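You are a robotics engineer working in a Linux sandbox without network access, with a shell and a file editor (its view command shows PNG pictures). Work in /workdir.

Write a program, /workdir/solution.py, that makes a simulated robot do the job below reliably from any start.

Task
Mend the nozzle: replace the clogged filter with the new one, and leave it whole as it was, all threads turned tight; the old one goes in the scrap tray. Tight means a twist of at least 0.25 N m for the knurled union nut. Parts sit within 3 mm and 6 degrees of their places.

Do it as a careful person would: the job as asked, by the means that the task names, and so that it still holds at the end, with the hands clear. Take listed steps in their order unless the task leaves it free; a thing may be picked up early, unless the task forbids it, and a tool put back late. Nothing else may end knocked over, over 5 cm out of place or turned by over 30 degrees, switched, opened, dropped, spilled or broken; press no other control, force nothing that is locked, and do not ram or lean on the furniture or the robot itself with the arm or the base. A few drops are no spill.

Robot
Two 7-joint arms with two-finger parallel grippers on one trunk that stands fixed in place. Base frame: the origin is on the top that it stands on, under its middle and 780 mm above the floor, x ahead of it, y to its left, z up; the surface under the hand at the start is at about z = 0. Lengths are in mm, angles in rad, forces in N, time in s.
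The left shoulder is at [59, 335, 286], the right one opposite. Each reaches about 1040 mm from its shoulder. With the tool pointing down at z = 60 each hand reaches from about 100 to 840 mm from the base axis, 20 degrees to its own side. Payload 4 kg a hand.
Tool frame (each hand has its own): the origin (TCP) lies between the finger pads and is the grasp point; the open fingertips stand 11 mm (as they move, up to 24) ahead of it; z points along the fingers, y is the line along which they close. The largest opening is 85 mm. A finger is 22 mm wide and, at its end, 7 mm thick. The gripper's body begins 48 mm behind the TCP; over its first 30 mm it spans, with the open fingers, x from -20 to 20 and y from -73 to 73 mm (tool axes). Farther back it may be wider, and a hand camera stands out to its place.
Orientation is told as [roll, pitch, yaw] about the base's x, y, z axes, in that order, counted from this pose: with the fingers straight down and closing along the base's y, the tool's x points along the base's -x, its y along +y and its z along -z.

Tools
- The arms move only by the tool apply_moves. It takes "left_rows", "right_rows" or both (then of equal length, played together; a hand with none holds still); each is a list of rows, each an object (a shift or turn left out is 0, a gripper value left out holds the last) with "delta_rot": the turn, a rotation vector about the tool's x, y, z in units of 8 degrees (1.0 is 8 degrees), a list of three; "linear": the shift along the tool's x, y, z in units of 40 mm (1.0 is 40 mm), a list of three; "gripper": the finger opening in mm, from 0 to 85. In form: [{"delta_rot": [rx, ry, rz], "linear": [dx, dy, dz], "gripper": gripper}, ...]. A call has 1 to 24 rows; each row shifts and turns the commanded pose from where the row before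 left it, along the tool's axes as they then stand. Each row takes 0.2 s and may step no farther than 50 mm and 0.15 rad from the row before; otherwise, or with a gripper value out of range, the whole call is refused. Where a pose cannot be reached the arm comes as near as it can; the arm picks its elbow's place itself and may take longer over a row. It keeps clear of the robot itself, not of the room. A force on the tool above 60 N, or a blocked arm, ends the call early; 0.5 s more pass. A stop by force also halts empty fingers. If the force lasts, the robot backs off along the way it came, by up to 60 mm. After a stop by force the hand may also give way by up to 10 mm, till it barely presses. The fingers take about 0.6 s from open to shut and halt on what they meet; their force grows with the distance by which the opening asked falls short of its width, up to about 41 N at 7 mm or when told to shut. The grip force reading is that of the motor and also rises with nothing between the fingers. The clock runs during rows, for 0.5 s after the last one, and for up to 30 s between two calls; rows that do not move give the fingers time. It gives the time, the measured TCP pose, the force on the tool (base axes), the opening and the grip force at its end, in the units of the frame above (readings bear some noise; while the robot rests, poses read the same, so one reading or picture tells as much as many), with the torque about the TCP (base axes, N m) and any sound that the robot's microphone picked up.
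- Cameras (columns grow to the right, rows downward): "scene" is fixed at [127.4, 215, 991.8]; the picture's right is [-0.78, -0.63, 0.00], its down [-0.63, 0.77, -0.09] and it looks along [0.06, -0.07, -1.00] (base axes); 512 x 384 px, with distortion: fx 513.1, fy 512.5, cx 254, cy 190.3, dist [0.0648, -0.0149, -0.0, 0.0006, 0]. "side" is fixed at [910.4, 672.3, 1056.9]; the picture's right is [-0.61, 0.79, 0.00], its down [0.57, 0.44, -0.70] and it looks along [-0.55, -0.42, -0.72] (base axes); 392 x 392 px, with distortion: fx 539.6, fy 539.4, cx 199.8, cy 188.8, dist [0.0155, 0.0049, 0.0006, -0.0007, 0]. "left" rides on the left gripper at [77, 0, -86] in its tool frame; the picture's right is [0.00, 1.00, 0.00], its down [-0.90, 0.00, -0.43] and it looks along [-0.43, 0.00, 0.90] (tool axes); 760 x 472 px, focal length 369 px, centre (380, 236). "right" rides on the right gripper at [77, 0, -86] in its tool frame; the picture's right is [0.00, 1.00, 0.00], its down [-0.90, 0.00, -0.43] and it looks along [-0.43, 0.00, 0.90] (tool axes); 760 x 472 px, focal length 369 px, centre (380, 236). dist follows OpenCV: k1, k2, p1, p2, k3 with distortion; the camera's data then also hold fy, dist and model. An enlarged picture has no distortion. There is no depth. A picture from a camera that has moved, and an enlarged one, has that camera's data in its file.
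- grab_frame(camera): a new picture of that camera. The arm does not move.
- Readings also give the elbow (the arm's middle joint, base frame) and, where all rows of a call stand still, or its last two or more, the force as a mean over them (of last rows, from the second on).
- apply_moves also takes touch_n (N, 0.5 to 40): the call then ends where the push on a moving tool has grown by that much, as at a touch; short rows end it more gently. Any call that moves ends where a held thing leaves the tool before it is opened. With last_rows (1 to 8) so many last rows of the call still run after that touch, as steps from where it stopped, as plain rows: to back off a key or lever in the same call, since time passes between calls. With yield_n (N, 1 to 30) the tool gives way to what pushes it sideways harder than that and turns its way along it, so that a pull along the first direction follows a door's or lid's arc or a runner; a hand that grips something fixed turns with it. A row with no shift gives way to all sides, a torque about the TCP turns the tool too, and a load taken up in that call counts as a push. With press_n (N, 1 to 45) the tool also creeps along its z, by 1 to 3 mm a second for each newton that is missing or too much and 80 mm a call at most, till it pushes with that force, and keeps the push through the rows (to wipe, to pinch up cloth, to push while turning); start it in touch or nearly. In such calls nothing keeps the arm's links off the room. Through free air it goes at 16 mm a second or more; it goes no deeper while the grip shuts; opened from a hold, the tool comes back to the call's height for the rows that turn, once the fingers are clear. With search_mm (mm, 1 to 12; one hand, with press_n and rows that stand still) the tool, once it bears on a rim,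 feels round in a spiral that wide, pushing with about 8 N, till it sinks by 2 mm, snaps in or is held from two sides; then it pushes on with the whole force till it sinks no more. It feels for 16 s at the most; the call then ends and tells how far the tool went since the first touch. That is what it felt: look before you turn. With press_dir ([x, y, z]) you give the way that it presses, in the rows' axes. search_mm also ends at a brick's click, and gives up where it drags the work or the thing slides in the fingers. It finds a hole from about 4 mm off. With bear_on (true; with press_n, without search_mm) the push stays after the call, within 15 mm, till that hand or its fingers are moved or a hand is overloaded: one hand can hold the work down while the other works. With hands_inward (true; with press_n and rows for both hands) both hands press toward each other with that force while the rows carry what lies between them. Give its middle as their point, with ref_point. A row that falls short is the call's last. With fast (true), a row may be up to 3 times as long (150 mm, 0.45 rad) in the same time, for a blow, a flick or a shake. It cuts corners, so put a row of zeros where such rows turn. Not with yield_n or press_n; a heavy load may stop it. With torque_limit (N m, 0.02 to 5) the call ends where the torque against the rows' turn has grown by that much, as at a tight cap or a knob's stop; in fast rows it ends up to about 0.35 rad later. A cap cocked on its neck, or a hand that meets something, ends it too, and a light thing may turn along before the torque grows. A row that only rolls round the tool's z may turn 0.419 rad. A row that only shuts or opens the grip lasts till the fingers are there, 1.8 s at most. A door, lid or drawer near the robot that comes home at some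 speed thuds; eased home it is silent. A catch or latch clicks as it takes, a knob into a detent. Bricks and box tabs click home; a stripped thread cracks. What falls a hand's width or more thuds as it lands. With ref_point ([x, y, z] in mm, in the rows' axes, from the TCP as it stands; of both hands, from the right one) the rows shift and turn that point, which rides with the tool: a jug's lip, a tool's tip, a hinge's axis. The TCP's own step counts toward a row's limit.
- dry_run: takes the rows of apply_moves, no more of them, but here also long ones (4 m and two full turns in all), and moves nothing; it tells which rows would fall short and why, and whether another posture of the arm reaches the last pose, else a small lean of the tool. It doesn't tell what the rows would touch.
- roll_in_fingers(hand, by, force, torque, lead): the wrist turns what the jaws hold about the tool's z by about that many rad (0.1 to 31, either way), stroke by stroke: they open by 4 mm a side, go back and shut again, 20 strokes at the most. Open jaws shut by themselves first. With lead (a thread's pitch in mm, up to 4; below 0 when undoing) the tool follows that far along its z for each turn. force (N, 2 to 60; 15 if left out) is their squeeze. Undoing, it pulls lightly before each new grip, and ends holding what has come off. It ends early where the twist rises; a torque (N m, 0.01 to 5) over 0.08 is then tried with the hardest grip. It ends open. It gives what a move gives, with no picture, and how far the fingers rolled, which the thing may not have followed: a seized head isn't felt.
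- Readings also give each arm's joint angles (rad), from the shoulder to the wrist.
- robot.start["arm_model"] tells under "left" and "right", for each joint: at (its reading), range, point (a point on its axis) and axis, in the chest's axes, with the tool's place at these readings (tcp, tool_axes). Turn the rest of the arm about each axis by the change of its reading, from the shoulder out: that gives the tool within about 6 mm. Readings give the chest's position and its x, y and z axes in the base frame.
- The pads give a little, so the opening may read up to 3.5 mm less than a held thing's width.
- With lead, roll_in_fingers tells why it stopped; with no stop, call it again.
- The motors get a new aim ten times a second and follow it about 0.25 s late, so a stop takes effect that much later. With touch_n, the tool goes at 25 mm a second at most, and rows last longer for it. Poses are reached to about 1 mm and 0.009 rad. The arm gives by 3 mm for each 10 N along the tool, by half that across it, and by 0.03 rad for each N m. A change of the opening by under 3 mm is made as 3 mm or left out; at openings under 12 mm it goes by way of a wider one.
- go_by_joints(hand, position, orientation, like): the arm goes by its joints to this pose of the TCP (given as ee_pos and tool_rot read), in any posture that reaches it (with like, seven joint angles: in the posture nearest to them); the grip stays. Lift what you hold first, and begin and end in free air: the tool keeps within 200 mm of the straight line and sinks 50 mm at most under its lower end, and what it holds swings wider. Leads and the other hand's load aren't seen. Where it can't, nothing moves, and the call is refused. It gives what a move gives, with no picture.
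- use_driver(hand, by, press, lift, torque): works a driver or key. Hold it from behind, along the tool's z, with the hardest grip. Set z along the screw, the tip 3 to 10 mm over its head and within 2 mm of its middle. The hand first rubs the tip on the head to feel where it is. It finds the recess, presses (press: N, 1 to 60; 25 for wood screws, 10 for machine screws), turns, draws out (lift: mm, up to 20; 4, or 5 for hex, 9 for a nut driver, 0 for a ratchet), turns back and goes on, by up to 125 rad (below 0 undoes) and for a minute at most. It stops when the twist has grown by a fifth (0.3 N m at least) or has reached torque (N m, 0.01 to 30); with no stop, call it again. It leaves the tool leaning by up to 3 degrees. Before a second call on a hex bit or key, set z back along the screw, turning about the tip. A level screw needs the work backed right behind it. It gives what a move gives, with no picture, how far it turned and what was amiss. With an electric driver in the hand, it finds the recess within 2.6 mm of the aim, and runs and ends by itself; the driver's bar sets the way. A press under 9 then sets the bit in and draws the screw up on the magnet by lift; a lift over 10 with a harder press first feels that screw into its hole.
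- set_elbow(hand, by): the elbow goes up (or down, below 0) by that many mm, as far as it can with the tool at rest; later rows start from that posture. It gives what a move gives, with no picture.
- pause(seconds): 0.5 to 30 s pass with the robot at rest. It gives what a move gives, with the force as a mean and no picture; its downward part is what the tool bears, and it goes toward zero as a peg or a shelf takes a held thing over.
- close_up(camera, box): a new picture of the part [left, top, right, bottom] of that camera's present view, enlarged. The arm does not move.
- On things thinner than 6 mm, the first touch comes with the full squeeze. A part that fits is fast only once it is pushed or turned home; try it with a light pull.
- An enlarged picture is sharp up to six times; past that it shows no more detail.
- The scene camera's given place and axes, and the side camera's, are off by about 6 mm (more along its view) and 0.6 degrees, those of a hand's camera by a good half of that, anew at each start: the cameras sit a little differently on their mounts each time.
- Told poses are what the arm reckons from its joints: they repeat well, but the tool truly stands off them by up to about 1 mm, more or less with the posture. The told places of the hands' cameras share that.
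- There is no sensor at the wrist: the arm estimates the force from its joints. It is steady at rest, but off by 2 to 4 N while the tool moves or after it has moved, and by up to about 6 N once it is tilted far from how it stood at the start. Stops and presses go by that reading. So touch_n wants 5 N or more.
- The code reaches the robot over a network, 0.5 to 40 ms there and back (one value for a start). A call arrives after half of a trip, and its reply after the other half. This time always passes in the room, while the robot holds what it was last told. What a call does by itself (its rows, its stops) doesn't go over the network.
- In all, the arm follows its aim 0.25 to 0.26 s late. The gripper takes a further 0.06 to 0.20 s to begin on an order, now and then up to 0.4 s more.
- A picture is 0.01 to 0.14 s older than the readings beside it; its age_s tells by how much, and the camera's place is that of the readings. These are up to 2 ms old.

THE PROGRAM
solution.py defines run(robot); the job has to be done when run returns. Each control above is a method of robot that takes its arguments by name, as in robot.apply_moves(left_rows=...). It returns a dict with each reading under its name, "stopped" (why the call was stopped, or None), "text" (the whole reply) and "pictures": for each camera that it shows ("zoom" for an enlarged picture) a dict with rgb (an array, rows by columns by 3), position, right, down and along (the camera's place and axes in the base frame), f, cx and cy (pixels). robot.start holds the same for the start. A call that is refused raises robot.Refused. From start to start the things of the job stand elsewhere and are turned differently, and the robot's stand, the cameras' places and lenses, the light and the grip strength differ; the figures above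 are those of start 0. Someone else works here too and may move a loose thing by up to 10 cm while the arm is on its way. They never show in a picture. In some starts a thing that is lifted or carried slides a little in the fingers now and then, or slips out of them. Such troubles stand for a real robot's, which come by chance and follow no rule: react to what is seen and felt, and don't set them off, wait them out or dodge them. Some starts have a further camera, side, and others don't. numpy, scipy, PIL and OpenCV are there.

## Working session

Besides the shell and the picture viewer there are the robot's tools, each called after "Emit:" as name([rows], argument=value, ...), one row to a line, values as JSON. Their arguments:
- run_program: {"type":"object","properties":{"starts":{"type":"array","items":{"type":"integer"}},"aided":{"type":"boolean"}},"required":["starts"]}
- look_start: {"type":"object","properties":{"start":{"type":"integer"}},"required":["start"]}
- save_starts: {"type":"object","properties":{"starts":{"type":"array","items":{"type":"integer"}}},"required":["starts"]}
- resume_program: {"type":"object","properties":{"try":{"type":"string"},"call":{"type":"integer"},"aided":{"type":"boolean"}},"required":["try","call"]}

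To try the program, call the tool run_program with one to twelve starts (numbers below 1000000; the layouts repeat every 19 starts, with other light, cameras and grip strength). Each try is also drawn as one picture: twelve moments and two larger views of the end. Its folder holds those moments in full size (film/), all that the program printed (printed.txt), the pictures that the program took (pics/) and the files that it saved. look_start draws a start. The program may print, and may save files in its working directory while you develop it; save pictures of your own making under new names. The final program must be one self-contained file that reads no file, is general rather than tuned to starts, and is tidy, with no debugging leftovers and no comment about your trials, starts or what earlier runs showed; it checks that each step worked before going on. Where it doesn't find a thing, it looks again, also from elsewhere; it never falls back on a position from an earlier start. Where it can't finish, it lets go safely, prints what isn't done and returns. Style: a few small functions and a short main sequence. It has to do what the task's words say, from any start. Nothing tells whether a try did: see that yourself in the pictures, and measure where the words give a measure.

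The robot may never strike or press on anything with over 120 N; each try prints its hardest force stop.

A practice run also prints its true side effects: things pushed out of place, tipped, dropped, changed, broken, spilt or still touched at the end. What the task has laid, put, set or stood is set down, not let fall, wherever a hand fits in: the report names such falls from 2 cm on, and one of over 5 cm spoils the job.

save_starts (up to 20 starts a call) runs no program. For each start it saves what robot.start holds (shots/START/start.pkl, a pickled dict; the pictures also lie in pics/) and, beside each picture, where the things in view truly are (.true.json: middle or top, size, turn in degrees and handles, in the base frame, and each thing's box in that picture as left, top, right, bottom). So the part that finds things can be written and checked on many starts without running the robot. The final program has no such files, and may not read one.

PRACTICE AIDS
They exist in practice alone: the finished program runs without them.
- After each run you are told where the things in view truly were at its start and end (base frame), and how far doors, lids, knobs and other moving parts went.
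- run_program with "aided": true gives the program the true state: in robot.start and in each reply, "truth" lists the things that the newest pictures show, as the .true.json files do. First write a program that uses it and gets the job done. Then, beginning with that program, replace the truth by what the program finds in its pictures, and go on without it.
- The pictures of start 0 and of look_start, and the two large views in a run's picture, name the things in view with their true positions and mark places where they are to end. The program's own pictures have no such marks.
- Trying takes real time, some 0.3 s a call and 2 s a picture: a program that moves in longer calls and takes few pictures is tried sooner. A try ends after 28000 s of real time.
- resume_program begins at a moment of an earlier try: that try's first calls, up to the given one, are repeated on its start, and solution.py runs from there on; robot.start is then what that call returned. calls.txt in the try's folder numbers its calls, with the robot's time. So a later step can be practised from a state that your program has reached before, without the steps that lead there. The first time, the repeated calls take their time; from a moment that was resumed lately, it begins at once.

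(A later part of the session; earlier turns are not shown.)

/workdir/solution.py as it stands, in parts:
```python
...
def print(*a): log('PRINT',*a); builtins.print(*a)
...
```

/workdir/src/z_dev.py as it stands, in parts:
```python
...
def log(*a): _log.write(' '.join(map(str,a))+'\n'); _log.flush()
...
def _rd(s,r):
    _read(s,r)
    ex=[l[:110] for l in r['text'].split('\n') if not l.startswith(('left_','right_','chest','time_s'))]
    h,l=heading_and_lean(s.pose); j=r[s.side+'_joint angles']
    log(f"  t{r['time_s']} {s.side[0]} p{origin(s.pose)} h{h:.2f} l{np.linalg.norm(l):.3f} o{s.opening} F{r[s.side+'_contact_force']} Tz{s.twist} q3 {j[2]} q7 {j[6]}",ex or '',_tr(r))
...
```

```bash
cd /workdir && python dev/summ.py 013 | cut -c1-330; cut -c1-220 runs/013_start28/log.txt | head -130
```

```text
013_start20 t332.6 sight:0.64 measure:0.50 shows_s:0.56 fit_hel:0.70 ['res 0.46', 'r 7.57', 'res 0.47', 'r -0.06'] Tz [[-0.31, 0.77]] 
013_start21 t322.7 sight:0.60 measure:0.50 shows_s:0.60 fit_hel:0.60 ['res 0.39', 'l 7.28', 'res 0.19', 'r -0.64'] Tz [[0.19, 0.71]] 
013_start22 t316.8 sight:0.62 measure:0.55 shows_s:0.60 fit_hel:0.64 ['res 0.44', 'r 7.23', 'r 0.36'] Tz [[0.1, 0.76]] 
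      ['nozzle tip slipped out of the fingers', 'nozzle is mended.']
013_start23 t287.1 sight:0.62 measure:0.53 shows_s:0.62 fit_hel:0.63 ['res 0.23', 'r 7.51', 'r 0.61'] Tz [[-0.49, 0.38]] 
013_start24 t335.9 sight:0.63 measure:0.55 shows_s:0.61 fit_hel:0.68 ['res 0.32', 'r 8.33', 'res 0.40', 'r -0.34'] Tz [[-0.12, 0.52]] 
013_start25 t330.0 sight:0.66 measure:0.58 shows_s:0.65 fit_hel:0.65 ['res 0.46', 'r 7.94', 'res 0.36', 'r -0.33'] Tz [[-0.6, 0.76]] 
013_start26 t317.6 sight:0.64 measure:0.54 shows_s:0.64 fit_hel:0.65 ['m-11', 'res 0.35', 'r 8.19', 'r 0.02'] Tz [[-0.13, 0.44]] 
      ['nozzle tip slipped out of the fingers', 'nozzle is mended.']
013_start28 t189.1 sight:0.70 measure:0.63 shows_s:0.66 ['res 0.54', 'l 7.85'] Tz [] 
      ['nozzle tip slipped out of the fingers', 'Stopped: row 1 steps farther than a row can; nothing moved. Not done: take off the tip with the nut; put the clogged filter in the scrap tray; put in the new filter; put the tip back; tighten the union nut.']
013_start29 t304.8 sight:0.55 measure:0.46 shows_s:0.59 fit_hel:0.26 ['res 0.22', 'l 8.21', 'l 0.28'] Tz [[-0.64, 0.45]] 
013_start31 t317.4 sight:0.63 measure:0.53 shows_s:0.64 fit_hel:0.68 ['res 0.20', 'l 7.00', 'res 0.42', 'r -0.28'] Tz [[-0.04, 0.65]] 
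  t0.0 l p[460.4 426.1 291.6] h3.14 l0.000 o85.2 F[0.0, 0.0, 0.0] Tz0.0 q3 1.031 q7 -2.557  holder [158, 19, 32] y-151 t0; new [242, 191, 27] y-87 t0; tip [158, 19, 93] y-151 t0; nut [158, 19, 65] y-151 t0
  t0.0 r p[373.4 -46.2 360. ] h3.14 l0.000 o85.2 F[0.0, 0.0, 0.0] Tz0.0 q3 0.002 q7 2.41  
>> find ['nozzle holder', 'filter stand', 'scrap tray'] 
  t5.4 l p[382.  330.2 331.7] h-0.00 l0.100 o85.2 F[0.6, 1.5, 2.0] Tz0.02 q3 0.426 q7 0.059 ["left joints allow a turn about the tool's z of: [2.967, -3.142]"] 
  PIC v00_overlook.pkl
  PIC v01_sight.pkl
  FIT sight n13 share 0.70 at [153.93  16.24   4.97] yaw 28.8 tilt 1.2 moved [3.93 4.24 4.97]
  PIC v02_sight.pkl
  FIT sight n3 share 0.88 at [240.91 190.49   6.01] yaw 92.8 tilt 0.4 moved [2.91 2.49 6.01]
  PIC v03_sight.pkl
  FIT sight n1 share 0.85 at [353.54 161.32   1.69] yaw 76.7 tilt 1.1 moved [-0.46  1.32  1.69]
>> turn_nut [] {'undo': True}
>> plan_strokes ['', ''] 
  t11.9 r p[ 395.9 -380.6  300.4] h1.45 l0.005 o85.2 F[1.1, 0.2, 1.9] Tz-0.11 q3 0.436 q7 1.658 ["right joints allow a turn about the tool's z of: [4.712, -1.396]"] 
<< plan_strokes left (np.float64(0.0), np.float64(-2.0293354481950234), np.float64(0.7206645518049766)) rise 0.00
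>> calibrate [] 
>> plan_strokes ['', ''] 
<< plan_strokes left (np.float64(0.0), np.float64(-2.0293354481950234), np.float64(0.7206645518049766)) rise 0.00
  t16.4 l p[153.7  17.4 151.9] h-2.03 l0.002 o85.2 F[0.4, 0.2, 1.4] Tz0.01 q3 -0.211 q7 0.663 ["left joints allow a turn about the tool's z of: [3.84, -4.712]"] stand [242, 191, 7] y-87 t0
  PIC v04_sight.pkl
  FIT sight n13 share 0.81 at [157.24  19.6    5.99] yaw 29.0 tilt 0.9 moved [-0.69 -0.64  5.99]
  t20.8 l p[157.   19.8 151.7] h-0.66 l0.003 o85.2 F[-0.4, 0.4, 1.1] Tz-0.1 q3 0.059 q7 -0.578 ["left joints allow a turn about the tool's z of: [5.061, -3.316]"] 
  PIC v05_sight.pkl
  FIT sight n13 share 0.73 at [158.39  18.52   5.85] yaw 28.9 tilt 0.8 moved [ 1.15 -1.08  5.85]
  t24.2 l p[157.5  19.  152.1] h0.72 l0.000 o85.2 F[0.7, 0.1, 1.6] Tz-0.04 q3 0.382 q7 -1.82 ["left joints allow a turn about the tool's z of: [6.283, -2.094]"] 
  PIC v06_sight.pkl
  FIT sight n13 share 0.82 at [159.5   19.7    6.15] yaw 29.1 tilt 0.7 moved [1.11 1.18 6.15]
  MOUNT [-0.95  0.13  6.04] holder [158.3   19.68   0.  ] res 0.54
  t29.8 l p[157.6  20.  152.1] h-2.03 l0.006 o66.5 F[0.1, -0.3, 1.6] Tz-0.07 q3 -0.232 q7 0.67 ["left joints allow a turn about the tool's z of: [3.665, -4.712]"] 
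  PIC v07_sight.pkl
  FIT sight n13 share 0.82 at [158.52  19.89  -0.13] yaw 29.0 tilt 0.4 moved [ 0.21  0.21 -0.13]
  FIT measure_nut n2 share 0.64 at [158.51  19.9   -0.83] yaw 29.0 tilt 0.4 moved [-0.01  0.    0.3 ]
  t31.4 l p[157.7  20.2 107.2] h-2.03 l0.001 o66.5 F[0.2, 0.4, 1.5] Tz0.1 q3 -0.178 q7 0.646 ["left joints allow a turn about the tool's z of: [3.665, -4.712]"] tray [357, 164, 14] y77 t0
  t33.1 l p[157.8  21.4  77.2] h-2.03 l0.004 o66.5 F[1.8, 0.3, 3.8] Tz0.1 q3 -0.157 q7 0.618 ["left joints allow a turn about the tool's z of: [3.491, -4.887]"] 
  t33.8 l p[158.7  19.2  77.8] h-2.03 l0.005 o66.5 F[0.8, 0.7, 1.3] Tz0.11 q3 -0.162 q7 0.627 ["left joints allow a turn about the tool's z of: [3.491, -4.712]"] 
  t35.4 l p[158.3  19.4  77.7] h-2.03 l0.008 o46.1 F[-1.3, 2.8, 3.8] Tz-0.06 q3 -0.157 q7 0.62 ["left joints allow a turn about the tool's z of: [3.491, -4.712]"] 
  t38.3 l p[158.4  19.6  78.2] h0.72 l0.000 o45.6 F[-2.7, 3.6, 0.1] Tz-0.07 q3 0.616 q7 -1.422 ["left joints allow a turn about the tool's z of: [6.283, -2.094]"] nut [158, 19, 66] y7 t0
  t40.1 l p[158.4  19.4  78.2] h0.73 l0.002 o58.5 F[-1.2, 1.4, 1.1] Tz-0.06 q3 0.62 q7 -1.428 ["left joints allow a turn about the tool's z of: [6.283, -2.094]"] 
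  t42.6 l p[159.1  19.   78.7] h-2.04 l0.003 o58.5 F[-0.5, 0.8, 1.9] Tz-0.03 q3 -0.848 q7 -0.009 ["left joints allow a turn about the tool's z of: [3.665, -4.712]"] 
  t43.4 l p[157.8  19.7  78.3] h-2.03 l0.004 o58.5 F[1.2, 0.3, 1.0] Tz-0.09 q3 -0.841 q7 -0.021 ["left joints allow a turn about the tool's z of: [3.665, -4.712]"] 
  t44.8 l p[158.3  19.4  78.5] h-2.02 l0.003 o46.1 F[-0.7, 1.7, 3.0] Tz0.0 q3 -0.838 q7 -0.028 ["left joints allow a turn about the tool's z of: [3.665, -4.712]"] holder [159, 19, 32] y-151 t0; tip [159, 19, 93] y-151 t0
  t47.7 l p[158.1  19.2  78.8] h0.73 l0.003 o46.1 F[1.3, 1.1, -0.8] Tz0.02 q3 -0.082 q7 -2.063 ["left joints allow a turn about the tool's z of: [6.283, -2.094]"] nut [159, 19, 66] y165 t0
  t48.6 l p[158.1  19.2  78.8] h0.72 l0.003 o58.5 F[0.0, 1.5, 0.2] Tz-0.02 q3 -0.084 q7 -2.056 ["left joints allow a turn about the tool's z of: [6.283, -2.094]"] 
  t51.2 l p[158.6  19.9  79.2] h-2.02 l0.002 o58.5 F[-0.6, -0.2, 1.4] Tz0.06 q3 -1.215 q7 -0.319 ["left joints allow a turn about the tool's z of: [3.665, -4.712]"] 
  t52.8 l p[158.5  19.8  79.3] h-2.02 l0.003 o45.2 F[-1.2, -0.3, 0.7] Tz0.08 q3 -1.213 q7 -0.321 ["left joints allow a turn about the tool's z of: [3.665, -4.712]"] 
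  t55.8 l p[157.8  19.1  80.2] h0.73 l0.001 o45.2 F[-1.2, 0.4, 1.3] Tz-0.04 q3 -0.524 q7 -2.48 ["left joints allow a turn about the tool's z of: [6.283, -2.094]"] nut [159, 19, 67] y-37 t0
  t56.7 l p[158.7  19.9  79.9] h0.73 l0.001 o58.5 F[-0.8, -0.7, 1.8] Tz-0.04 q3 -0.524 q7 -2.478 ["left joints allow a turn about the tool's z of: [6.283, -2.094]"] 
  t59.3 l p[158.   20.   80.6] h-2.03 l0.002 o58.5 F[-0.6, 0.3, 0.8] Tz0.08 q3 -1.538 q7 -0.518 ["left joints allow a turn about the tool's z of: [3.84, -4.712]"] 
  t60.9 l p[158.4  19.4  80.5] h-2.02 l0.000 o45.2 F[0.8, -0.4, 0.8] Tz0.06 q3 -1.534 q7 -0.52 ["left joints allow a turn about the tool's z of: [3.84, -4.712]"] 
  t63.8 l p[157.9  19.   80.9] h0.73 l0.003 o44.4 F[-1.7, -0.5, 1.8] Tz-0.04 q3 -0.723 q7 -2.658 ["left joints allow a turn about the tool's z of: [6.283, -2.094]"] nut [159, 19, 68] y117 t0
  t64.8 l p[158.4  19.9  81.7] h0.73 l0.003 o58.0 F[0.3, 0.0, 0.3] Tz-0.08 q3 -0.724 q7 -2.656 ["left joints allow a turn about the tool's z of: [6.283, -2.094]"] 
  t67.5 l p[158.2  20.3  81.5] h-2.03 l0.003 o58.0 F[-0.3, 0.8, 2.9] Tz0.01 q3 -1.663 q7 -0.581 ["left joints allow a turn about the tool's z of: [3.84, -4.712]"] 
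  t69.1 l p[158.7  19.9  81.3] h-2.02 l0.002 o45.6 F[2.2, -1.1, 1.4] Tz-0.04 q3 -1.658 q7 -0.586 ["left joints allow a turn about the tool's z of: [3.84, -4.712]"] 
  t72.0 l p[157.9  18.9  82.3] h0.73 l0.003 o45.6 F[-1.8, -1.4, 1.2] Tz0.08 q3 -0.785 q7 -2.707 ["left joints allow a turn about the tool's z of: [6.283, -2.094]"] nut [159, 19, 69] y-85 t0
  t72.9 l p[158.5  19.7  83. ] h0.73 l0.000 o58.0 F[-0.1, -0.1, 0.0] Tz-0.09 q3 -0.787 q7 -2.7 ["left joints allow a turn about the tool's z of: [6.283, -2.094]"] 
  t75.7 l p[157.7  20.2  82.6] h-2.03 l0.003 o58.0 F[1.5, 0.1, 0.0] Tz0.02 q3 -1.597 q7 -0.55 ["left joints allow a turn about the tool's z of: [3.84, -4.712]"] 
  t76.5 l p[158.5  19.3  81.4] h-2.03 l0.006 o58.0 F[0.2, 0.8, 3.5] Tz0.1 q3 -1.592 q7 -0.541 ["left joints allow a turn about the tool's z of: [3.665, -4.712]"] 
  t77.9 l p[158.6  19.3  81.4] h-2.03 l0.006 o46.1 F[0.2, 0.4, 2.1] Tz0.16 q3 -1.592 q7 -0.539 ["left joints allow a turn about the tool's z of: [3.665, -4.712]"] 
  t80.8 l p[158.   19.4  82.2] h0.73 l0.003 o46.1 F[-2.5, -0.7, 1.1] Tz-0.06 q3 -0.824 q7 -2.742 ["left joints allow a turn about the tool's z of: [6.283, -2.094]"] nut [159, 19, 70] y72 t0
  t82.1 l p[159.5  19.8  82.4] h0.73 l0.005 o58.5 F[-1.1, 1.1, 1.2] Tz0.13 q3 -0.829 q7 -2.724 ["left joints allow a turn about the tool's z of: [6.283, -2.094]"] 
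  t85.0 l p[159.3  19.4  82.5] h-2.03 l0.005 o58.5 F[-0.4, 0.8, 1.5] Tz0.1 q3 -1.614 q7 -0.548 ["left joints allow a turn about the tool's z of: [3.665, -4.712]"] 
  t86.7 l p[158.7  19.5  82.6] h-2.03 l0.005 o45.2 F[0.8, 1.2, 2.1] Tz0.07 q3 -1.613 q7 -0.545 ["left joints allow a turn about the tool's z of: [3.665, -4.712]"] nut [159, 19, 70] y73 t0
  t89.6 l p[157.9  18.9  83. ] h0.73 l0.004 o45.2 F[-1.2, 0.2, 0.3] Tz0.02 q3 -0.763 q7 -2.676 ["left joints allow a turn about the tool's z of: [6.283, -2.094]"] nut [159, 19, 71] y-129 t0
  t90.5 l p[158.6  19.6  84.2] h0.73 l0.005 o58.0 F[-0.3, -0.5, 0.2] Tz-0.03 q3 -0.761 q7 -2.679 ["left joints allow a turn about the tool's z of: [6.283, -2.094]"] 
  t93.3 l p[159.2  19.7  84.5] h-2.03 l0.002 o58.0 F[0.0, -0.2, 1.8] Tz0.05 q3 -1.614 q7 -0.541 ["left joints allow a turn about the tool's z of: [3.665, -4.712]"] 
  t95.0 l p[158.7  19.7  84.1] h-2.03 l0.004 o44.9 F[0.0, 1.3, 3.0] Tz0.11 q3 -1.611 q7 -0.543 ["left joints allow a turn about the tool's z of: [3.665, -4.712]"] holder [158, 19, 32] y-151 t0; nut [158, 19, 71] y-129 t0
  t97.9 l p[157.8  19.   84.8] h0.73 l0.007 o44.4 F[-3.0, -0.7, -2.5] Tz0.05 q3 -0.761 q7 -2.663 ["left joints allow a turn about the tool's z of: [6.283, -2.094]"] nut [158, 19, 72] y27 t0
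  t99.4 l p[157.9  19.   84.8] h0.73 l0.009 o58.0 F[-0.6, 0.3, 0.9] Tz0.01 q3 -0.761 q7 -2.665 ["left joints allow a turn about the tool's z of: [6.283, -2.094]"] 
  t102.2 l p[158.9  19.5  85.4] h-2.03 l0.005 o58.0 F[0.6, 0.1, 1.8] Tz0.04 q3 -1.628 q7 -0.548 ["left joints allow a turn about the tool's z of: [3.665, -4.712]"] 
  t103.8 l p[158.6  19.5  85.3] h-2.03 l0.005 o45.6 F[-0.1, 0.7, 1.3] Tz0.07 q3 -1.627 q7 -0.548 ["left joints allow a turn about the tool's z of: [3.665, -4.712]"] 
  t106.8 l p[158.   19.2  85.7] h0.73 l0.004 o45.6 F[-3.0, -1.0, 2.5] Tz-0.09 q3 -0.787 q7 -2.686 ["left joints allow a turn about the tool's z of: [6.283, -2.094]"] nut [158, 19, 73] y-176 t0
  t107.7 l p[159.5  19.4  86.7] h0.73 l0.007 o58.0 F[-0.5, 1.5, 1.3] Tz0.05 q3 -0.792 q7 -2.674 ["left joints allow a turn about the tool's z of: [6.283, -2.094]"] 
  t110.5 l p[159.7  19.3  86.8] h-2.03 l0.002 o58.0 F[1.3, 0.9, 1.0] Tz0.15 q3 -1.627 q7 -0.545 ["left joints allow a turn about the tool's z of: [3.665, -4.712]"] 
  t111.2 l p[158.3  20.1  85.2] h-2.03 l0.004 o58.0 F[0.9, 0.5, 2.5] Tz0.11 q3 -1.621 q7 -0.555 ["left joints allow a turn about the tool's z of: [3.665, -4.712]"] 
  t112.8 l p[158.7  19.8  85.3] h-2.02 l0.003 o46.1 F[3.3, -2.0, 2.3] Tz0.08 q3 -1.62 q7 -0.557 ["left joints allow a turn about the tool's z of: [3.665, -4.712]"] 
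  t115.7 l p[157.6  19.6  85.5] h0.73 l0.005 o46.1 F[0.6, -2.1, 0.4] Tz0.01 q3 -0.771 q7 -2.677 ["left joints allow a turn about the tool's z of: [6.283, -2.094]"] nut [158, 19, 73] y-18 t0
  t116.6 l p[158.   20.2  86. ] h0.72 l0.006 o58.5 F[0.2, 1.1, 1.8] Tz0.09 q3 -0.77 q7 -2.677 ["left joints allow a turn about the tool's z of: [6.283, -2.094]"] 
  t119.5 l p[157.5  19.6  86. ] h-2.03 l0.000 o58.5 F[0.6, 1.1, 1.7] Tz0.14 q3 -1.62 q7 -0.548 ["left joints allow a turn about the tool's z of: [3.665, -4.712]"] 
  t120.2 l p[158.4  20.3  85.8] h-2.03 l0.006 o58.5 F[0.4, 1.6, 0.7] Tz0.14 q3 -1.616 q7 -0.553 ["left joints allow a turn about the tool's z of: [3.665, -4.712]"] 
  t121.8 l p[158.6  20.2  85.9] h-2.03 l0.007 o45.6 F[1.0, 0.1, 1.8] Tz0.12 q3 -1.616 q7 -0.555 ["left joints allow a turn about the tool's z of: [3.665, -4.712]"] 
  t124.7 l p[157.8  18.8  85.7] h0.73 l0.004 o45.6 F[-2.7, -1.1, 0.5] Tz0.09 q3 -0.759 q7 -2.658 ["left joints allow a turn about the tool's z of: [6.283, -2.094]"] nut [159, 19, 73] y140 t0
  t126.0 l p[157.9  18.7  85.7] h0.73 l0.005 o58.0 F[2.4, 0.4, 1.5] Tz0.06 q3 -0.759 q7 -2.66 ["left joints allow a turn about the tool's z of: [6.283, -2.094]"] nut [159, 19, 73] y141 t0
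  t128.8 l p[158.9  19.5  86. ] h-2.03 l0.004 o58.0 F[-0.2, 1.0, 0.6] Tz0.25 q3 -1.628 q7 -0.545 ["left joints allow a turn about the tool's z of: [3.665, -4.712]"] 
  t130.4 l p[158.5  19.9  85.6] h-2.03 l0.005 o44.9 F[0.7, 0.0, 0.7] Tz0.1 q3 -1.623 q7 -0.55 ["left joints allow a turn about the tool's z of: [3.665, -4.712]"] nut [159, 19, 73] y140 t0
  t131.6 l p[158.6  19.7  85.6] h-1.45 l0.004 o44.9 F[-0.7, 1.2, 3.1] Tz0.09 q3 -1.553 q7 -1.086 ["left joints allow a turn about the tool's z of: [4.363, -4.189]"] nut [159, 19, 73] y173 t0
  t132.5 l p[158.6  19.7  85.6] h-1.45 l0.004 o58.0 F[-0.3, 1.7, 3.1] Tz0.09 q3 -1.553 q7 -1.086 ["left joints allow a turn about the tool's z of: [4.363, -4.189]"] 
  t133.4 l p[158.7  20.7 151.7] h-1.45 l0.003 o66.0 F[-0.7, 0.7, -0.1] Tz-0.07 q3 -1.698 q7 -0.993 ["left joints allow a turn about the tool's z of: [4.363, -3.142]"] 
  PIC v08_sight.pkl
  FIT sight n13 share 0.77 at [158.77  19.71  -0.15] yaw 29.0 tilt 0.3 moved [ 0.26 -0.19 -0.15]
  FIT measure_nut n2 share 0.66 at [158.8   19.71   7.7 ] yaw 29.0 tilt 0.3 moved [ 0.03  0.   -0.15]
<< turn_nut left False rise 7.85
  t136.6 l p[ 209.1 -136.1  338.3] h-1.26 l0.108 o85.2 F[-0.1, 0.1, -0.2] Tz0.1 q3 -1.361 q7 -0.545 ["left joints allow a turn about the tool's z of: [3.665, -2.793]"] 
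  PIC v09_overlook.pkl
>> pick ['nozzle tip', 'table'] 
>> calibrate [] 
  t139.0 l p[158.7  20.7 155.5] h-0.78 l0.007 o70.0 F[-0.3, 1.1, 2.4] Tz0.18 q3 -1.335 q7 -1.309 ["left joints allow a turn about the tool's z of: [5.061, -2.443]"] 
  PIC v10_sight.pkl
  FIT sight n13 share 0.74 at [158.45  19.81  -0.05] yaw 29.0 tilt 0.3 moved [-0.33  0.11 -0.05]
  FIT shows_seated n1 share 0.66 at [158.42  19.71  -0.05] yaw 29.0 tilt 0.3 moved [-0.03 -0.1  -0.  ]
  t141.1 l p[158.7  19.6 148.4] h-0.78 l0.007 o44.0 F[1.0, 1.1, 4.1] Tz0.26 q3 -1.314 q7 -1.321 ["left joints allow a turn about the tool's z of: [5.061, -3.491]"] 
  t143.1 l p[157.8  21.1 110.4] h-0.79 l0.007 o44.0 F[1.3, 1.0, 3.2] Tz0.12 q3 -1.213 q7 -1.408 ["left joints allow a turn about the tool's z of: [5.061, -3.491]"] 
  t144.3 l p[158.7  20.2 110.4] h-0.79 l0.007 o23.1 F[0.7, 0.7, 2.9] Tz0.02 q3 -1.211 q7 -1.405 ["left joints allow a turn about the tool's z of: [5.061, -3.491]"] holder [159, 19, 32] y-151 t0; tip [159, 20, 93] y-150 t
  t145.3 l p[158.6  20.5 124. ] h-0.79 l0.007 o23.1 F[0.7, -1.0, -1.2] Tz-0.05 q3 -1.248 q7 -1.372 ["left joints allow a turn about the tool's z of: [5.061, -3.491]"] tip [159, 20, 106] y-151 t0; nut [159, 19, 78] y173 t
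>> place ['table'] 
  t146.5 l p[159.2  20.4 150.6] h-0.78 l0.002 o0.0 F[0.2, -0.3, 0.1] Tz-0.08 q3 -1.325 q7 -1.321 ["left joints allow a turn about the tool's z of: [5.061, -3.491]", 'stopped in row 4 (left hand): the held thing left the 
>> check_held [] 
  t147.2 l p[159.2  20.4 150.6] h-0.79 l0.004 o0.0 F[0.0, -0.2, -0.2] Tz-0.09 q3 -1.325 q7 -1.319 ["left joints allow a turn about the tool's z of: [5.061, -3.491]"] 
  t148.5 l p[159.3  20.5 150.5] h-0.79 l0.004 o70.7 F[0.0, -0.2, -0.1] Tz-0.08 q3 -1.325 q7 -1.319 ["left joints allow a turn about the tool's z of: [5.061, -3.491]"] 
  t149.2 l p[159.2  20.4 160.3] h-0.78 l0.002 o70.7 F[0.8, 0.6, 0.6] Tz-0.14 q3 -1.347 q7 -1.299 ["left joints allow a turn about the tool's z of: [5.061, -2.443]"] 
PRINT The nozzle tip slipped out of the fingers; trying again.
  t151.3 l p[ 207.8 -135.5  338.3] h-1.27 l0.105 o85.2 F[-0.9, 2.4, 2.1] Tz0.07 q3 -1.367 q7 -0.546 ["left joints allow a turn about the tool's z of: [3.665, -2.793]"] 
  PIC v11_overlook.pkl
>> pick ['nozzle tip', 'table'] 
>> calibrate [] 
  t154.2 l p[158.   19.9 155.2] h-0.79 l0.003 o70.4 F[-1.2, 1.2, 3.7] Tz0.19 q3 -1.356 q7 -1.33 ["left joints allow a turn about the tool's z of: [5.061, -2.443]"] 
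  PIC v12_sight.pkl
  FIT sight n13 share 0.76 at [158.42  19.53   0.09] yaw 29.1 tilt 0.3 moved [-0.03 -0.29  0.09]
  FIT shows_seated n1 share 0.66 at [158.42  19.48   0.08] yaw 29.1 tilt 0.3 moved [ 0.01 -0.05 -0.01]
  t156.4 l p[158.2  19.7 148.2] h-0.79 l0.003 o44.4 F[0.7, 0.0, 2.4] Tz0.09 q3 -1.335 q7 -1.34 ["left joints allow a turn about the tool's z of: [5.061, -3.491]"] 
  t158.5 l p[158.   19.8 110.1] h-0.79 l0.003 o44.4 F[0.4, 0.8, 3.5] Tz0.35 q3 -1.22 q7 -1.415 ["left joints allow a turn about the tool's z of: [5.061, -3.491]"] 
  t159.9 l p[158.   19.9 110.1] h-0.79 l0.003 o23.1 F[0.4, 1.8, 4.3] Tz0.29 q3 -1.22 q7 -1.415 ["left joints allow a turn about the tool's z of: [5.061, -3.491]"] tip [159, 19, 93] y-151 t0
  t161.1 l p[158.3  19.3 118.3] h-0.79 l0.003 o23.1 F[0.2, 0.9, -0.2] Tz-0.02 q3 -1.237 q7 -1.393 ["left joints allow a turn about the tool's z of: [5.061, -3.491]", 'stopped in row 1 (left hand): the force on the tool c
  t162.2 l p[158.6  20.3 110.3] h-0.78 l0.004 o23.1 F[-1.5, -0.1, 1.9] Tz0.15 q3 -1.216 q7 -1.408 ["left joints allow a turn about the tool's z of: [5.061, -3.491]"] tip [159, 20, 93] y-151 t0
  t163.3 l p[158.5  20.3 111.4] h-0.78 l0.004 o43.5 F[-0.3, 0.6, 2.4] Tz0.15 q3 -1.22 q7 -1.405 ["left joints allow a turn about the tool's z of: [5.061, -3.491]"] 
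  t164.0 l p[158.5  20.6 156.3] h-0.79 l0.004 o43.5 F[1.3, 1.1, 1.5] Tz-0.02 q3 -1.346 q7 -1.309 ["left joints allow a turn about the tool's z of: [5.061, -2.443]"] 
>> turn_nut [] {'undo': True}
>> plan_strokes ['', ''] 
<< plan_strokes left (np.float64(0.0), np.float64(-2.263241374441642), np.float64(0.7367586255583582)) rise 7.85
>> calibrate [] 
  t166.8 l p[158.8  20.  152.2] h-2.26 l0.007 o65.6 F[0.8, 0.2, 2.5] Tz0.11 q3 -1.644 q7 -0.129 ["left joints allow a turn about the tool's z of: [3.491, -4.014]"] 
```

```bash
cd /workdir && sed -i "s/if not l.startswith(('left_','right_','chest','time_s'))\]/if not l.startswith(('left_','right_','chest','time_s','left joints','right joints'))]/" src/z_dev.py && cat > dev/lg.sh <<'EOF'
#!/bin/bash
# lg.sh run from to
sed -E 's/\[?"(left|right) joints allow[^"]*"(, )?\]?//' /workdir/runs/$1/log.txt | sed -n "$2,$3p" | cut -c1-${4:-300}
EOF
chmod +x dev/lg.sh; dev/lg.sh 013_start28 103 107; dev/lg.sh 013_start28 121 175
```

```text
  t145.3 l p[158.6  20.5 124. ] h-0.79 l0.007 o23.1 F[0.7, -1.0, -1.2] Tz-0.05 q3 -1.248 q7 -1.372  tip [159, 20, 106] y-151 t0; nut [159, 19, 78] y173 t0
>> place ['table'] 
  t146.5 l p[159.2  20.4 150.6] h-0.78 l0.002 o0.0 F[0.2, -0.3, 0.1] Tz-0.08 q3 -1.325 q7 -1.321 'stopped in row 4 (left hand): the held thing left the tool; the commanded pose is now the measured one'] tip [158, 19, 93] y-151 t0; nut [159, 19, 73] y174 t0
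>> check_held [] 
  t147.2 l p[159.2  20.4 150.6] h-0.79 l0.004 o0.0 F[0.0, -0.2, -0.2] Tz-0.09 q3 -1.325 q7 -1.319  
  t159.9 l p[158.   19.9 110.1] h-0.79 l0.003 o23.1 F[0.4, 1.8, 4.3] Tz0.29 q3 -1.22 q7 -1.415  tip [159, 19, 93] y-151 t0
  t161.1 l p[158.3  19.3 118.3] h-0.79 l0.003 o23.1 F[0.2, 0.9, -0.2] Tz-0.02 q3 -1.237 q7 -1.393 'stopped in row 1 (left hand): the force on the tool changed by as much as was asked; the commanded pose now li'] tip [159, 19, 100] y-151 t0
  t162.2 l p[158.6  20.3 110.3] h-0.78 l0.004 o23.1 F[-1.5, -0.1, 1.9] Tz0.15 q3 -1.216 q7 -1.408  tip [159, 20, 93] y-151 t0
  t163.3 l p[158.5  20.3 111.4] h-0.78 l0.004 o43.5 F[-0.3, 0.6, 2.4] Tz0.15 q3 -1.22 q7 -1.405  
  t164.0 l p[158.5  20.6 156.3] h-0.79 l0.004 o43.5 F[1.3, 1.1, 1.5] Tz-0.02 q3 -1.346 q7 -1.309  
>> turn_nut [] {'undo': True}
>> plan_strokes ['', ''] 
<< plan_strokes left (np.float64(0.0), np.float64(-2.263241374441642), np.float64(0.7367586255583582)) rise 7.85
>> calibrate [] 
  t166.8 l p[158.8  20.  152.2] h-2.26 l0.007 o65.6 F[0.8, 0.2, 2.5] Tz0.11 q3 -1.644 q7 -0.129  
  PIC v13_sight.pkl
  FIT sight n13 share 0.78 at [158.61  19.28   0.39] yaw 29.0 tilt 0.2 moved [ 0.2  -0.25  0.39]
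  FIT measure_nut n2 share 0.63 at [158.65  19.24   7.16] yaw 29.0 tilt 0.2 moved [ 0.04 -0.04 -0.23]
  t168.3 l p[158.2  19.3 115.8] h-2.26 l0.007 o65.6 F[0.8, 0.8, 1.4] Tz0.15 q3 -1.559 q7 -0.185  
  t170.0 l p[158.9  19.8  85. ] h-2.26 l0.007 o65.6 F[0.2, 1.0, 3.4] Tz0.23 q3 -1.482 q7 -0.229  
  t171.6 l p[158.9  19.8  85.1] h-2.26 l0.005 o46.1 F[0.9, 0.3, 4.0] Tz0.15 q3 -1.482 q7 -0.229  holder [158, 19, 32] y-151 t0; nut [158, 19, 73] y174 t0
  t174.7 l p[159.2  19.1  86. ] h0.74 l0.002 o44.9 F[1.5, -1.8, 1.8] Tz-0.12 q3 -0.627 q7 -2.555  holder [162, 21, 32] y-117 t0; tip [162, 21, 93] y-117 t0; nut [162, 21, 73] y-150 t0
  t175.8 l p[158.9  19.9  86.8] h0.74 l0.002 o58.5 F[1.4, 1.1, 1.3] Tz-0.07 q3 -0.634 q7 -2.548  
  t178.7 l p[158.5  19.4  86.6] h-2.26 l0.005 o58.5 F[0.4, 2.2, 2.3] Tz0.08 q3 -1.656 q7 -0.326  
  t180.3 l p[159.7  18.3  86.9] h-2.26 l0.002 o45.2 F[1.1, -0.2, 1.0] Tz-0.04 q3 -1.655 q7 -0.328  
  t184.0 l p[161.5  23.8  87. ] h0.74 l0.007 o0.0 F[0.8, 2.8, 1.0] Tz0.03 q3 -0.754 q7 -2.66 'stopped in row 13 (left hand): the held thing left the tool; the commanded pose is now the measured one'] holder [134, 3, 32] y-78 t0; tip [135, 3, 93] y-78 t0; nut [134, 3, 73] y-138 t0
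  t185.2 l p[161.3  23.7  86.9] h0.74 l0.007 o58.0 F[0.4, 2.6, 0.8] Tz0.05 q3 -0.754 q7 -2.662  nut [134, 3, 73] y-137 t0
PRINT Stopped: row 1 steps farther than a row can; nothing moved. Not done: take off the tip with the nut; put the clogged filter in the scrap tray; put in the new filter; put the tip back; tighten the union nut.
>> leave [] 
  t189.1 l p[271.4 597.1 298.3] h2.50 l0.004 o58.0 F[1.2, 0.6, 2.3] Tz-0.02 q3 0.311 q7 -1.557  
```

```bash
cd /workdir && sed -n 78,112p runs/013_start28/calls.txt | tr '\n' ';'; echo; for s in 22 26; do n=$(grep -n "slipped" runs/013_start$s/log.txt | head -1 | cut -d: -f1); dev/lg.sh 013_start$s $((n-9)) $((n-4)); done; cat dev/e7.py | head -50
```

```text
78 137.1 s dry_run;79 139.0 s apply_moves;80 139.0 s close_up;81 141.1 s apply_moves;82 143.1 s apply_moves;83 144.3 s apply_moves;84 145.3 s apply_moves;85 146.5 s apply_moves;86 147.2 s apply_moves;87 148.5 s apply_moves;88 149.2 s apply_moves;89 149.2 s dry_run;90 151.3 s apply_moves;91 151.4 s grab_frame;92 152.1 s dry_run;93 152.1 s dry_run;94 154.2 s apply_moves;95 154.2 s close_up;96 156.4 s apply_moves;97 158.5 s apply_moves;98 159.9 s apply_moves;99 161.1 s apply_moves;100 162.2 s apply_moves;101 163.3 s apply_moves;102 164.0 s apply_moves;103 164.1 s dry_run;104 166.8 s apply_moves;105 166.8 s close_up;106 168.3 s apply_moves;107 170.0 s apply_moves;108 171.6 s apply_moves;109 174.7 s apply_moves;110 175.8 s apply_moves;111 178.7 s apply_moves;112 180.3 s apply_moves;
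  t120.4 r p[210.  242.1 111.4] h1.58 l0.005 o44.5 F[-0.5, -2.3, 1.2] Tz0.14 q3 0.375 q7 0.475  
  t121.5 r p[209.9 242.1 111.8] h1.58 l0.005 o23.9 F[-0.8, -2.8, 1.3] Tz0.15 q3 0.375 q7 0.473  tip [209, 241, 93] y-115 t0
  t122.5 r p[209.5 242.5 125.4] h1.58 l0.004 o23.9 F[-0.1, -1.9, -3.7] Tz-0.15 q3 0.377 q7 0.466  tip [209, 241, 106] y-115 t0; nut [209, 241, 78] y133 t0
>> place ['table'] 
  t124.2 r p[209.8 242.5 166.7] h1.58 l0.004 o0.0 F[0.6, -2.1, 0.2] Tz-0.16 q3 0.408 q7 0.463 'stopped in row 6 (right hand): the held thing left the tool; the commanded pose is now the measured one'] holder [209, 241, 32] y-115 t0; tip [208, 241, 93] y-108 t0; nut [209, 241, 73] y139 t0
>> check_held [] 
  t189.6 r p[183.8 127.5  47. ] h2.62 l0.002 o43.7 F[-1.1, 1.3, 2.3] Tz-0.18 q3 0.326 q7 1.607  
  t190.7 r p[183.7 127.5  47.1] h2.62 l0.005 o23.5 F[0.7, 0.9, 1.8] Tz-0.24 q3 0.323 q7 1.613  
  t191.8 r p[183.6 127.5  60.6] h2.62 l0.004 o23.5 F[-1.5, -0.6, -0.5] Tz-0.26 q3 0.33 q7 1.6  tip [185, 127, 42] y-113 t0; nut [184, 127, 14] y163 t0
>> place ['nozzle holder'] 
  t194.9 r p[183.1 127.3 155.7] h2.62 l0.007 o0.0 F[-0.3, 1.2, 0.6] Tz-0.06 q3 0.41 q7 1.55 'stopped in row 14 (right hand): the held thing left the tool; the commanded pose is now the measured one'] tip [185, 127, 29] y-103 t0; nut [184, 126, 11] y170 t0
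>> check_held [] 

def run(robot):
    hand=Hand(robot,'left')
    n=np.array([240,374.3,0]); tilt=np.radians(20)
    h=heading_and_lean(hand.axes)[0]
    hand.grip(0)
    for k in range(44):
        h-=0.04
        hand.follow([nut_pose(n,h,tilt,0.3)])
    hand.grip(58)
    hand.grip(0)
    for k in range(14):
        h+=0.03
        hand.follow([nut_pose(n,h,tilt,0.3)])
    hand.grip(58)
```

```bash
cd /workdir && cat > dev/probe_head.py <<'EOF'
import numpy as np
def show(tag,r,side='left'):
    T={t['name']:t for t in r.get('truth',[])}
    s='; '.join(f"{k[:7]} {[round(v,1) for v in T[k]['centre']]} y{T[k]['yaw']:.0f} t{T[k]['tilt']}" for k in('nozzle holder','knurled union nut','nozzle tip') if k in T)
    ex=[l[:100] for l in r['text'].split('\n') if not l.startswith(('left','right','chest','time_s'))]
    print(tag,'z',r[side+'_ee_pos'][2],'yaw',r[side+'_tool_rot'][2],'o',r[side+'_opening'],'F',r[side+'_contact_force'],'Tz',r[side+'_wrist_torque'][2],s,ex or '')
def mv(robot,tag,n=1,turn=0,up=0,g=None,side='left',**k):
    row={'delta_rot':[0,0,-np.degrees(turn)/8/n],'linear':[0,0,-up/40/n]}
    if g is not None: row['gripper']=g
    r=robot.apply_moves(**{side+'_rows':[row]*n},**k); show(tag,r,side); return r
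EOF
cat dev/probe_head.py - > solution.py <<'EOF'
def run(robot):
    r=mv(robot,'s')
    print([t for t in r['truth'] if 'nut' in t['name']])
    for i in range(8): mv(robot,'ccw',turn=0.08)
    for i in range(6): mv(robot,'cw',turn=-0.2,n=2)
    for i in range(8): mv(robot,'ccw',turn=0.2,n=2)
    for i in range(3): mv(robot,'up',up=2)
EOF
```

```text
(no output)
```

Emit:
resume_program(try="runs/013_start28", call=108, aided=true)

```text
start 28: the program ran to its end; ended at 193 s after 26 calls; force stops 0; side effects: nz nut is still touched; picture: runs/014_start28/film.png
truly, at the start (base frame, mm): nozzle holder middle [158.0, 19.0, 32.0], turned -151.0 degrees; new filter middle [242.0, 191.0, 27.0], turned -87.0 degrees; nozzle tip middle [158.0, 19.0, 93.0], turned -151.0 degrees; knurled union nut middle [158.0, 19.0, 65.0], turned -151.0 degrees; scrap tray top [357.0, 164.0, 4.0], turned 77.0 degrees; first left bristle tips middle [483.0, -131.0, 148.0], slid to -0.0 (shut 0.0, open 28.0); first near bristle tips middle [464.0, -156.0, 147.0], slid to -0.0 (shut 0.0, open 28.0); near nipper jaw middle [507.0, -182.0, 171.0], turned to 7.0 degrees (shut 0.0, open 7.0); second near bristle tips middle [464.0, -188.0, 147.0], slid to -0.0 (shut 0.0, open 28.0); second left bristle tips middle [517.0, -135.0, 148.0], slid to -0.0 (shut 0.0, open 28.0); far nipper jaw middle [517.0, -182.0, 171.0], turned to 7.0 degrees (shut 0.0, open 7.0); parts scale tare button middle [514.0, 395.0, 19.0], slid to -0.0 (shut 0.0, open 2.0); first left bristle tuft middle [483.0, -131.0, 116.0], turned to 0.0 degrees (shut 0.0, open 50.0); first near bristle tuft middle [464.0, -156.0, 115.0], turned to 0.0 degrees (shut 0.0, open 50.0); first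 far bristle tips middle [546.0, -150.0, 148.0], slid to -0.0 (shut 0.0, open 28.0); reject bin middle [360.0, 490.0, 30.0], turned -90.0 degrees
truly, at the end (base frame, mm): nozzle holder middle [158.0, 19.0, 32.0], turned -151.0 degrees; new filter middle [242.0, 191.0, 27.0], turned -87.0 degrees; nozzle tip middle [159.0, 19.0, 93.0], turned -151.0 degrees; knurled union nut middle [159.0, 18.0, 79.0], turned -161.0 degrees; scrap tray top [357.0, 164.0, 4.0], turned 77.0 degrees; filter stand middle [242.0, 191.0, 7.0], turned -87.0 degrees; batch card middle [235.0, -185.0, 0.0], turned -87.0 degrees; air hose middle [439.0, -483.0, 82.0]; second near bristle tips middle [464.0, -188.0, 147.0], slid to -0.0 (shut 0.0, open 28.0); orange tray middle [357.0, 164.0, 14.0], turned 77.0 degrees; near nipper jaw middle [507.0, -182.0, 171.0], turned to 7.0 degrees (shut 0.0, open 7.0); far nipper jaw middle [517.0, -182.0, 171.0], turned to 7.0 degrees (shut 0.0, open 7.0); finished component middle [401.0, -358.0, 27.0], turned -89.0 degrees; second near bristle tuft middle [464.0, -188.0, 115.0], turned to -0.0 degrees (shut 0.0, open 50.0); finished component middle [358.0, -391.0, 27.0], turned -88.0 degrees; finished component middle [401.0, -424.0, 27.0], turned -91.0 degrees
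truly, parts that move: first left bristle tips slides from 0 (shut) to 28 (open) mm: -0 at the start, -0 to -0 on the way, -0 at the end; first near bristle tips slides from 0 (shut) to 28 (open) mm: -0 at the start, -0 to -0 on the way, -0 at the end; near nipper jaw turns from 0 (shut) to 7 (open) degrees: 7 at the start, 7 to 7 on the way, 7 at the end; second near bristle tips slides from 0 (shut) to 28 (open) mm: -0 at the start, -0 to -0 on the way, -0 at the end; second left bristle tips slides from 0 (shut) to 28 (open) mm: -0 at the start, -0 to -0 on the way, -0 at the end; far nipper jaw turns from 0 (shut) to 7 (open) degrees: 7 at the start, 7 to 7 on the way, 7 at the end; parts scale tare button slides from 0 (shut) to 2 (open) mm: -0 at the start, -0 to -0 on the way, -0 at the end; first left bristle tuft turns from 0 (shut) to 50 (open) degrees: 0 at the start, 0 to 0 on the way, 0 at the end
 yaw 0.921 o 46.1 F [-0.7, 0.7, 2.6] Tz 0.04 nozzle  [158.0, 19.0, 32.0] y-151 t0; knurled [158.0, 19.0, 73.0] y142 t0; nozzle  [159.0, 20.0, 93.0] y-151 t0 
cw z 85.2 yaw 0.719 o 46.1 F [0.3, 0.8, 2.1] Tz 0.17 nozzle  [158.0, 19.0, 32.0] y-151 t0; knurled [158.0, 19.0, 73.0] y131 t0; nozzle  [159.0, 20.0, 93.0] y-151 t0 
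cw z 85.1 yaw 0.518 o 46.1 F [-0.8, -0.2, 1.4] Tz 0.06 nozzle  [158.0, 19.0, 32.0] y-151 t0; knurled [158.0, 19.0, 72.0] y119 t0; nozzle  [159.0, 20.0, 93.0] y-151 t0 
cw z 85.1 yaw 0.321 o 46.1 F [0.5, 1.6, 1.8] Tz 0.08 nozzle  [158.0, 19.0, 32.0] y-151 t0; knurled [158.0, 19.0, 72.0] y108 t0; nozzle  [159.0, 20.0, 93.0] y-151 t0 
ccw z 85.1 yaw 0.52 o 46.1 F [1.9, 1.7, 1.5] Tz 0.1 nozzle  [158.0, 19.0, 32.0] y-151 t0; knurled [158.0, 19.0, 72.0] y119 t0; nozzle  [159.0, 20.0, 93.0] y-151 t0 
ccw z 85.2 yaw 0.715 o 46.1 F [-0.1, 0.7, 2.2] Tz 0.0 nozzle  [158.0, 19.0, 32.0] y-151 t0; knurled [158.0, 19.0, 73.0] y130 t0; nozzle  [159.0, 20.0, 93.0] y-151 t0 
ccw z 85.3 yaw 0.92 o 46.1 F [0.0, 0.4, 1.7] Tz -0.15 nozzle  [158.0, 19.0, 32.0] y-151 t0; knurled [158.0, 19.0, 73.0] y142 t0; nozzle  [159.0, 20.0, 93.0] y-151 t0 
ccw z 85.3 yaw 1.117 o 46.1 F [-0.4, 1.2, 1.1] Tz 0.06 nozzle  [158.0, 19.0, 32.0] y-151 t0; knurled [158.0, 19.0, 73.0] y153 t0; nozzle  [159.0, 20.0, 93.0] y-151 t0 
ccw z 85.4 yaw 1.323 o 46.1 F [1.4, 2.8, 0.6] Tz 0.01 nozzle  [158.0, 19.0, 32.0] y-151 t0; knurled [158.0, 19.0, 73.0] y165 t0; nozzle  [159.0, 20.0, 93.0] y-151 t0 
ccw z 85.4 yaw 1.52 o 46.1 F [-0.9, 2.1, 1.7] Tz -0.01 nozzle  [158.0, 19.0, 32.0] y-151 t0; knurled [159.0, 19.0, 73.0] y176 t0; nozzle  [159.0, 20.0, 93.0] y-151 t0 
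ccw z 85.4 yaw 1.721 o 46.1 F [1.4, 1.7, 2.3] Tz -0.06 nozzle  [158.0, 19.0, 32.0] y-151 t0; knurled [159.0, 19.0, 73.0] y-172 t0; nozzle  [159.0, 19.0, 93.0] y-151 t0 
ccw z 85.4 yaw 1.92 o 46.1 F [0.6, 1.5, 0.6] Tz 0.15 nozzle  [158.0, 19.0, 32.0] y-151 t0; knurled [159.0, 19.0, 73.0] y-161 t0; nozzle  [159.0, 19.0, 93.0] y-151 t0 
up z 87.0 yaw 1.918 o 46.1 F [0.5, 0.4, -1.5] Tz 0.02 nozzle  [158.0, 19.0, 32.0] y-151 t0; knurled [159.0, 19.0, 74.0] y-161 t0; nozzle  [159.0, 19.0, 93.0] y-151 t0 
up z 88.6 yaw 1.918 o 46.1 F [0.4, 2.9, -1.5] Tz 0.0 nozzle  [158.0, 19.0, 32.0] y-151 t0; knurled [159.0, 19.0, 76.0] y-161 t0; nozzle  [159.0, 19.0, 93.0] y-151 t0 
up z 91.4 yaw 1.918 o 46.1 F [0.2, 1.7, -1.3] Tz -0.11 nozzle  [158.0, 19.0, 32.0] y-151 t0; knurled [159.0, 18.0, 79.0] y-161 t0; nozzle  [159.0, 19.0, 93.0] y-151 t0
```

```bash
cd /workdir && head -14 runs/014_start28/printed.txt | cut -c1-260; dev/lg.sh 013_start28 131 142 400
```

```text
s z 85.1 yaw 0.882 o 46.1 F [0.8, 0.3, 4.0] Tz 0.15 nozzle  [158.0, 19.0, 32.0] y-151 t0; knurled [158.0, 19.0, 73.0] y174 t0; nozzle  [159.0, 20.0, 93.0] y-151 t0 
[{'name': 'knurled union nut', 'centre': [158.0, 19.0, 73.0], 'size': [46.0, 46.0, 22.0], 'yaw': 174.0, 'tilt': 0, 'foot_top_z': [62.0, 84.0]}]
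ccw z 85.1 yaw 0.946 o 46.1 F [0.9, 0.7, 3.4] Tz -0.33 nozzle  [158.0, 19.0, 32.0] y-151 t0; knurled [158.0, 19.0, 73.0] y176 t0; nozzle  [159.0, 20.0, 93.0] y-151 t0 
ccw z 85.2 yaw 1.031 o 46.1 F [0.9, -1.1, 1.2] Tz -0.19 nozzle  [158.0, 19.0, 32.0] y-151 t0; knurled [158.0, 19.0, 73.0] y176 t0; nozzle  [159.0, 20.0, 93.0] y-151 t0 
ccw z 85.4 yaw 1.117 o 45.6 F [1.6, 3.0, 1.9] Tz 0.04 nozzle  [158.0, 19.0, 32.0] y-151 t0; knurled [158.0, 19.0, 73.0] y176 t0; nozzle  [159.0, 20.0, 93.0] y-151 t0 
ccw z 85.6 yaw 1.202 o 44.9 F [0.5, 1.5, 2.1] Tz 0.14 nozzle  [158.0, 19.0, 32.0] y-151 t0; knurled [158.0, 19.0, 73.0] y176 t0; nozzle  [159.0, 20.0, 93.0] y-151 t0 
ccw z 85.6 yaw 1.26 o 44.9 F [0.3, 2.1, 1.6] Tz -0.6 nozzle  [158.0, 19.0, 32.0] y-151 t0; knurled [158.0, 19.0, 73.0] y176 t0; nozzle  [159.0, 20.0, 93.0] y-151 t0 
ccw z 85.5 yaw 1.339 o 45.2 F [2.7, 0.1, 3.3] Tz -0.52 nozzle  [158.0, 19.0, 32.0] y-151 t0; knurled [158.0, 19.0, 73.0] y176 t0; nozzle  [159.0, 20.0, 93.0] y-151 t0 
ccw z 85.5 yaw 1.426 o 46.1 F [-1.4, -0.5, 1.0] Tz -0.48 nozzle  [158.0, 19.0, 32.0] y-151 t0; knurled [158.0, 19.0, 73.0] y176 t0; nozzle  [159.0, 20.0, 93.0] y-151 t0 
ccw z 85.6 yaw 1.513 o 46.1 F [0.8, 1.2, 2.4] Tz -0.28 nozzle  [158.0, 19.0, 32.0] y-151 t0; knurled [158.0, 19.0, 73.0] y176 t0; nozzle  [159.0, 20.0, 93.0] y-151 t0 
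cw z 85.6 yaw 1.325 o 46.1 F [-2.1, 3.8, 2.0] Tz 0.0 nozzle  [158.0, 19.0, 32.0] y-151 t0; knurled [158.0, 19.0, 73.0] y165 t0; nozzle  [159.0, 20.0, 93.0] y-151 t0 
cw z 85.5 yaw 1.124 o 46.1 F [0.2, 1.1, 2.2] Tz 0.08 nozzle  [158.0, 19.0, 32.0] y-151 t0; knurled [158.0, 19.0, 73.0] y154 t0; nozzle  [159.0, 20.0, 93.0] y-151 t0 
cw z 85.2 yaw 0.921 o 46.1 F [-0.7, 0.7, 2.6] Tz 0.04 nozzle  [158.0, 19.0, 32.0] y-151 t0; knurled [158.0, 19.0, 73.0] y142 t0; nozzle  [159.0, 20.0, 93.0] y-151 t0 
cw z 85.2 yaw 0.719 o 46.1 F [0.3, 0.8, 2.1] Tz 0.17 nozzle  [158.0, 19.0, 32.0] y-151 t0; knurled [158.0, 19.0, 73.0] y131 t0; nozzle  [159.0, 20.0, 93.0] y-151 t0 
  PIC v13_sight.pkl
  FIT sight n13 share 0.78 at [158.61  19.28   0.39] yaw 29.0 tilt 0.2 moved [ 0.2  -0.25  0.39]
  FIT measure_nut n2 share 0.63 at [158.65  19.24   7.16] yaw 29.0 tilt 0.2 moved [ 0.04 -0.04 -0.23]
  t168.3 l p[158.2  19.3 115.8] h-2.26 l0.007 o65.6 F[0.8, 0.8, 1.4] Tz0.15 q3 -1.559 q7 -0.185  
  t170.0 l p[158.9  19.8  85. ] h-2.26 l0.007 o65.6 F[0.2, 1.0, 3.4] Tz0.23 q3 -1.482 q7 -0.229  
  t171.6 l p[158.9  19.8  85.1] h-2.26 l0.005 o46.1 F[0.9, 0.3, 4.0] Tz0.15 q3 -1.482 q7 -0.229  holder [158, 19, 32] y-151 t0; nut [158, 19, 73] y174 t0
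  t174.7 l p[159.2  19.1  86. ] h0.74 l0.002 o44.9 F[1.5, -1.8, 1.8] Tz-0.12 q3 -0.627 q7 -2.555  holder [162, 21, 32] y-117 t0; tip [162, 21, 93] y-117 t0; nut [162, 21, 73] y-150 t0
  t175.8 l p[158.9  19.9  86.8] h0.74 l0.002 o58.5 F[1.4, 1.1, 1.3] Tz-0.07 q3 -0.634 q7 -2.548  
  t178.7 l p[158.5  19.4  86.6] h-2.26 l0.005 o58.5 F[0.4, 2.2, 2.3] Tz0.08 q3 -1.656 q7 -0.326  
  t180.3 l p[159.7  18.3  86.9] h-2.26 l0.002 o45.2 F[1.1, -0.2, 1.0] Tz-0.04 q3 -1.655 q7 -0.328  
  t184.0 l p[161.5  23.8  87. ] h0.74 l0.007 o0.0 F[0.8, 2.8, 1.0] Tz0.03 q3 -0.754 q7 -2.66 'stopped in row 13 (left hand): the held thing left the tool; the commanded pose is now the measured one'] holder [134, 3, 32] y-78 t0; tip [135, 3, 93] y-78 t0; nut [134, 3, 73] y-138 t0
  t185.2 l p[161.3  23.7  86.9] h0.74 l0.007 o58.0 F[0.4, 2.6, 0.8] Tz0.05 q3 -0.754 q7 -2.662  nut [134, 3, 73] y-137 t0
```

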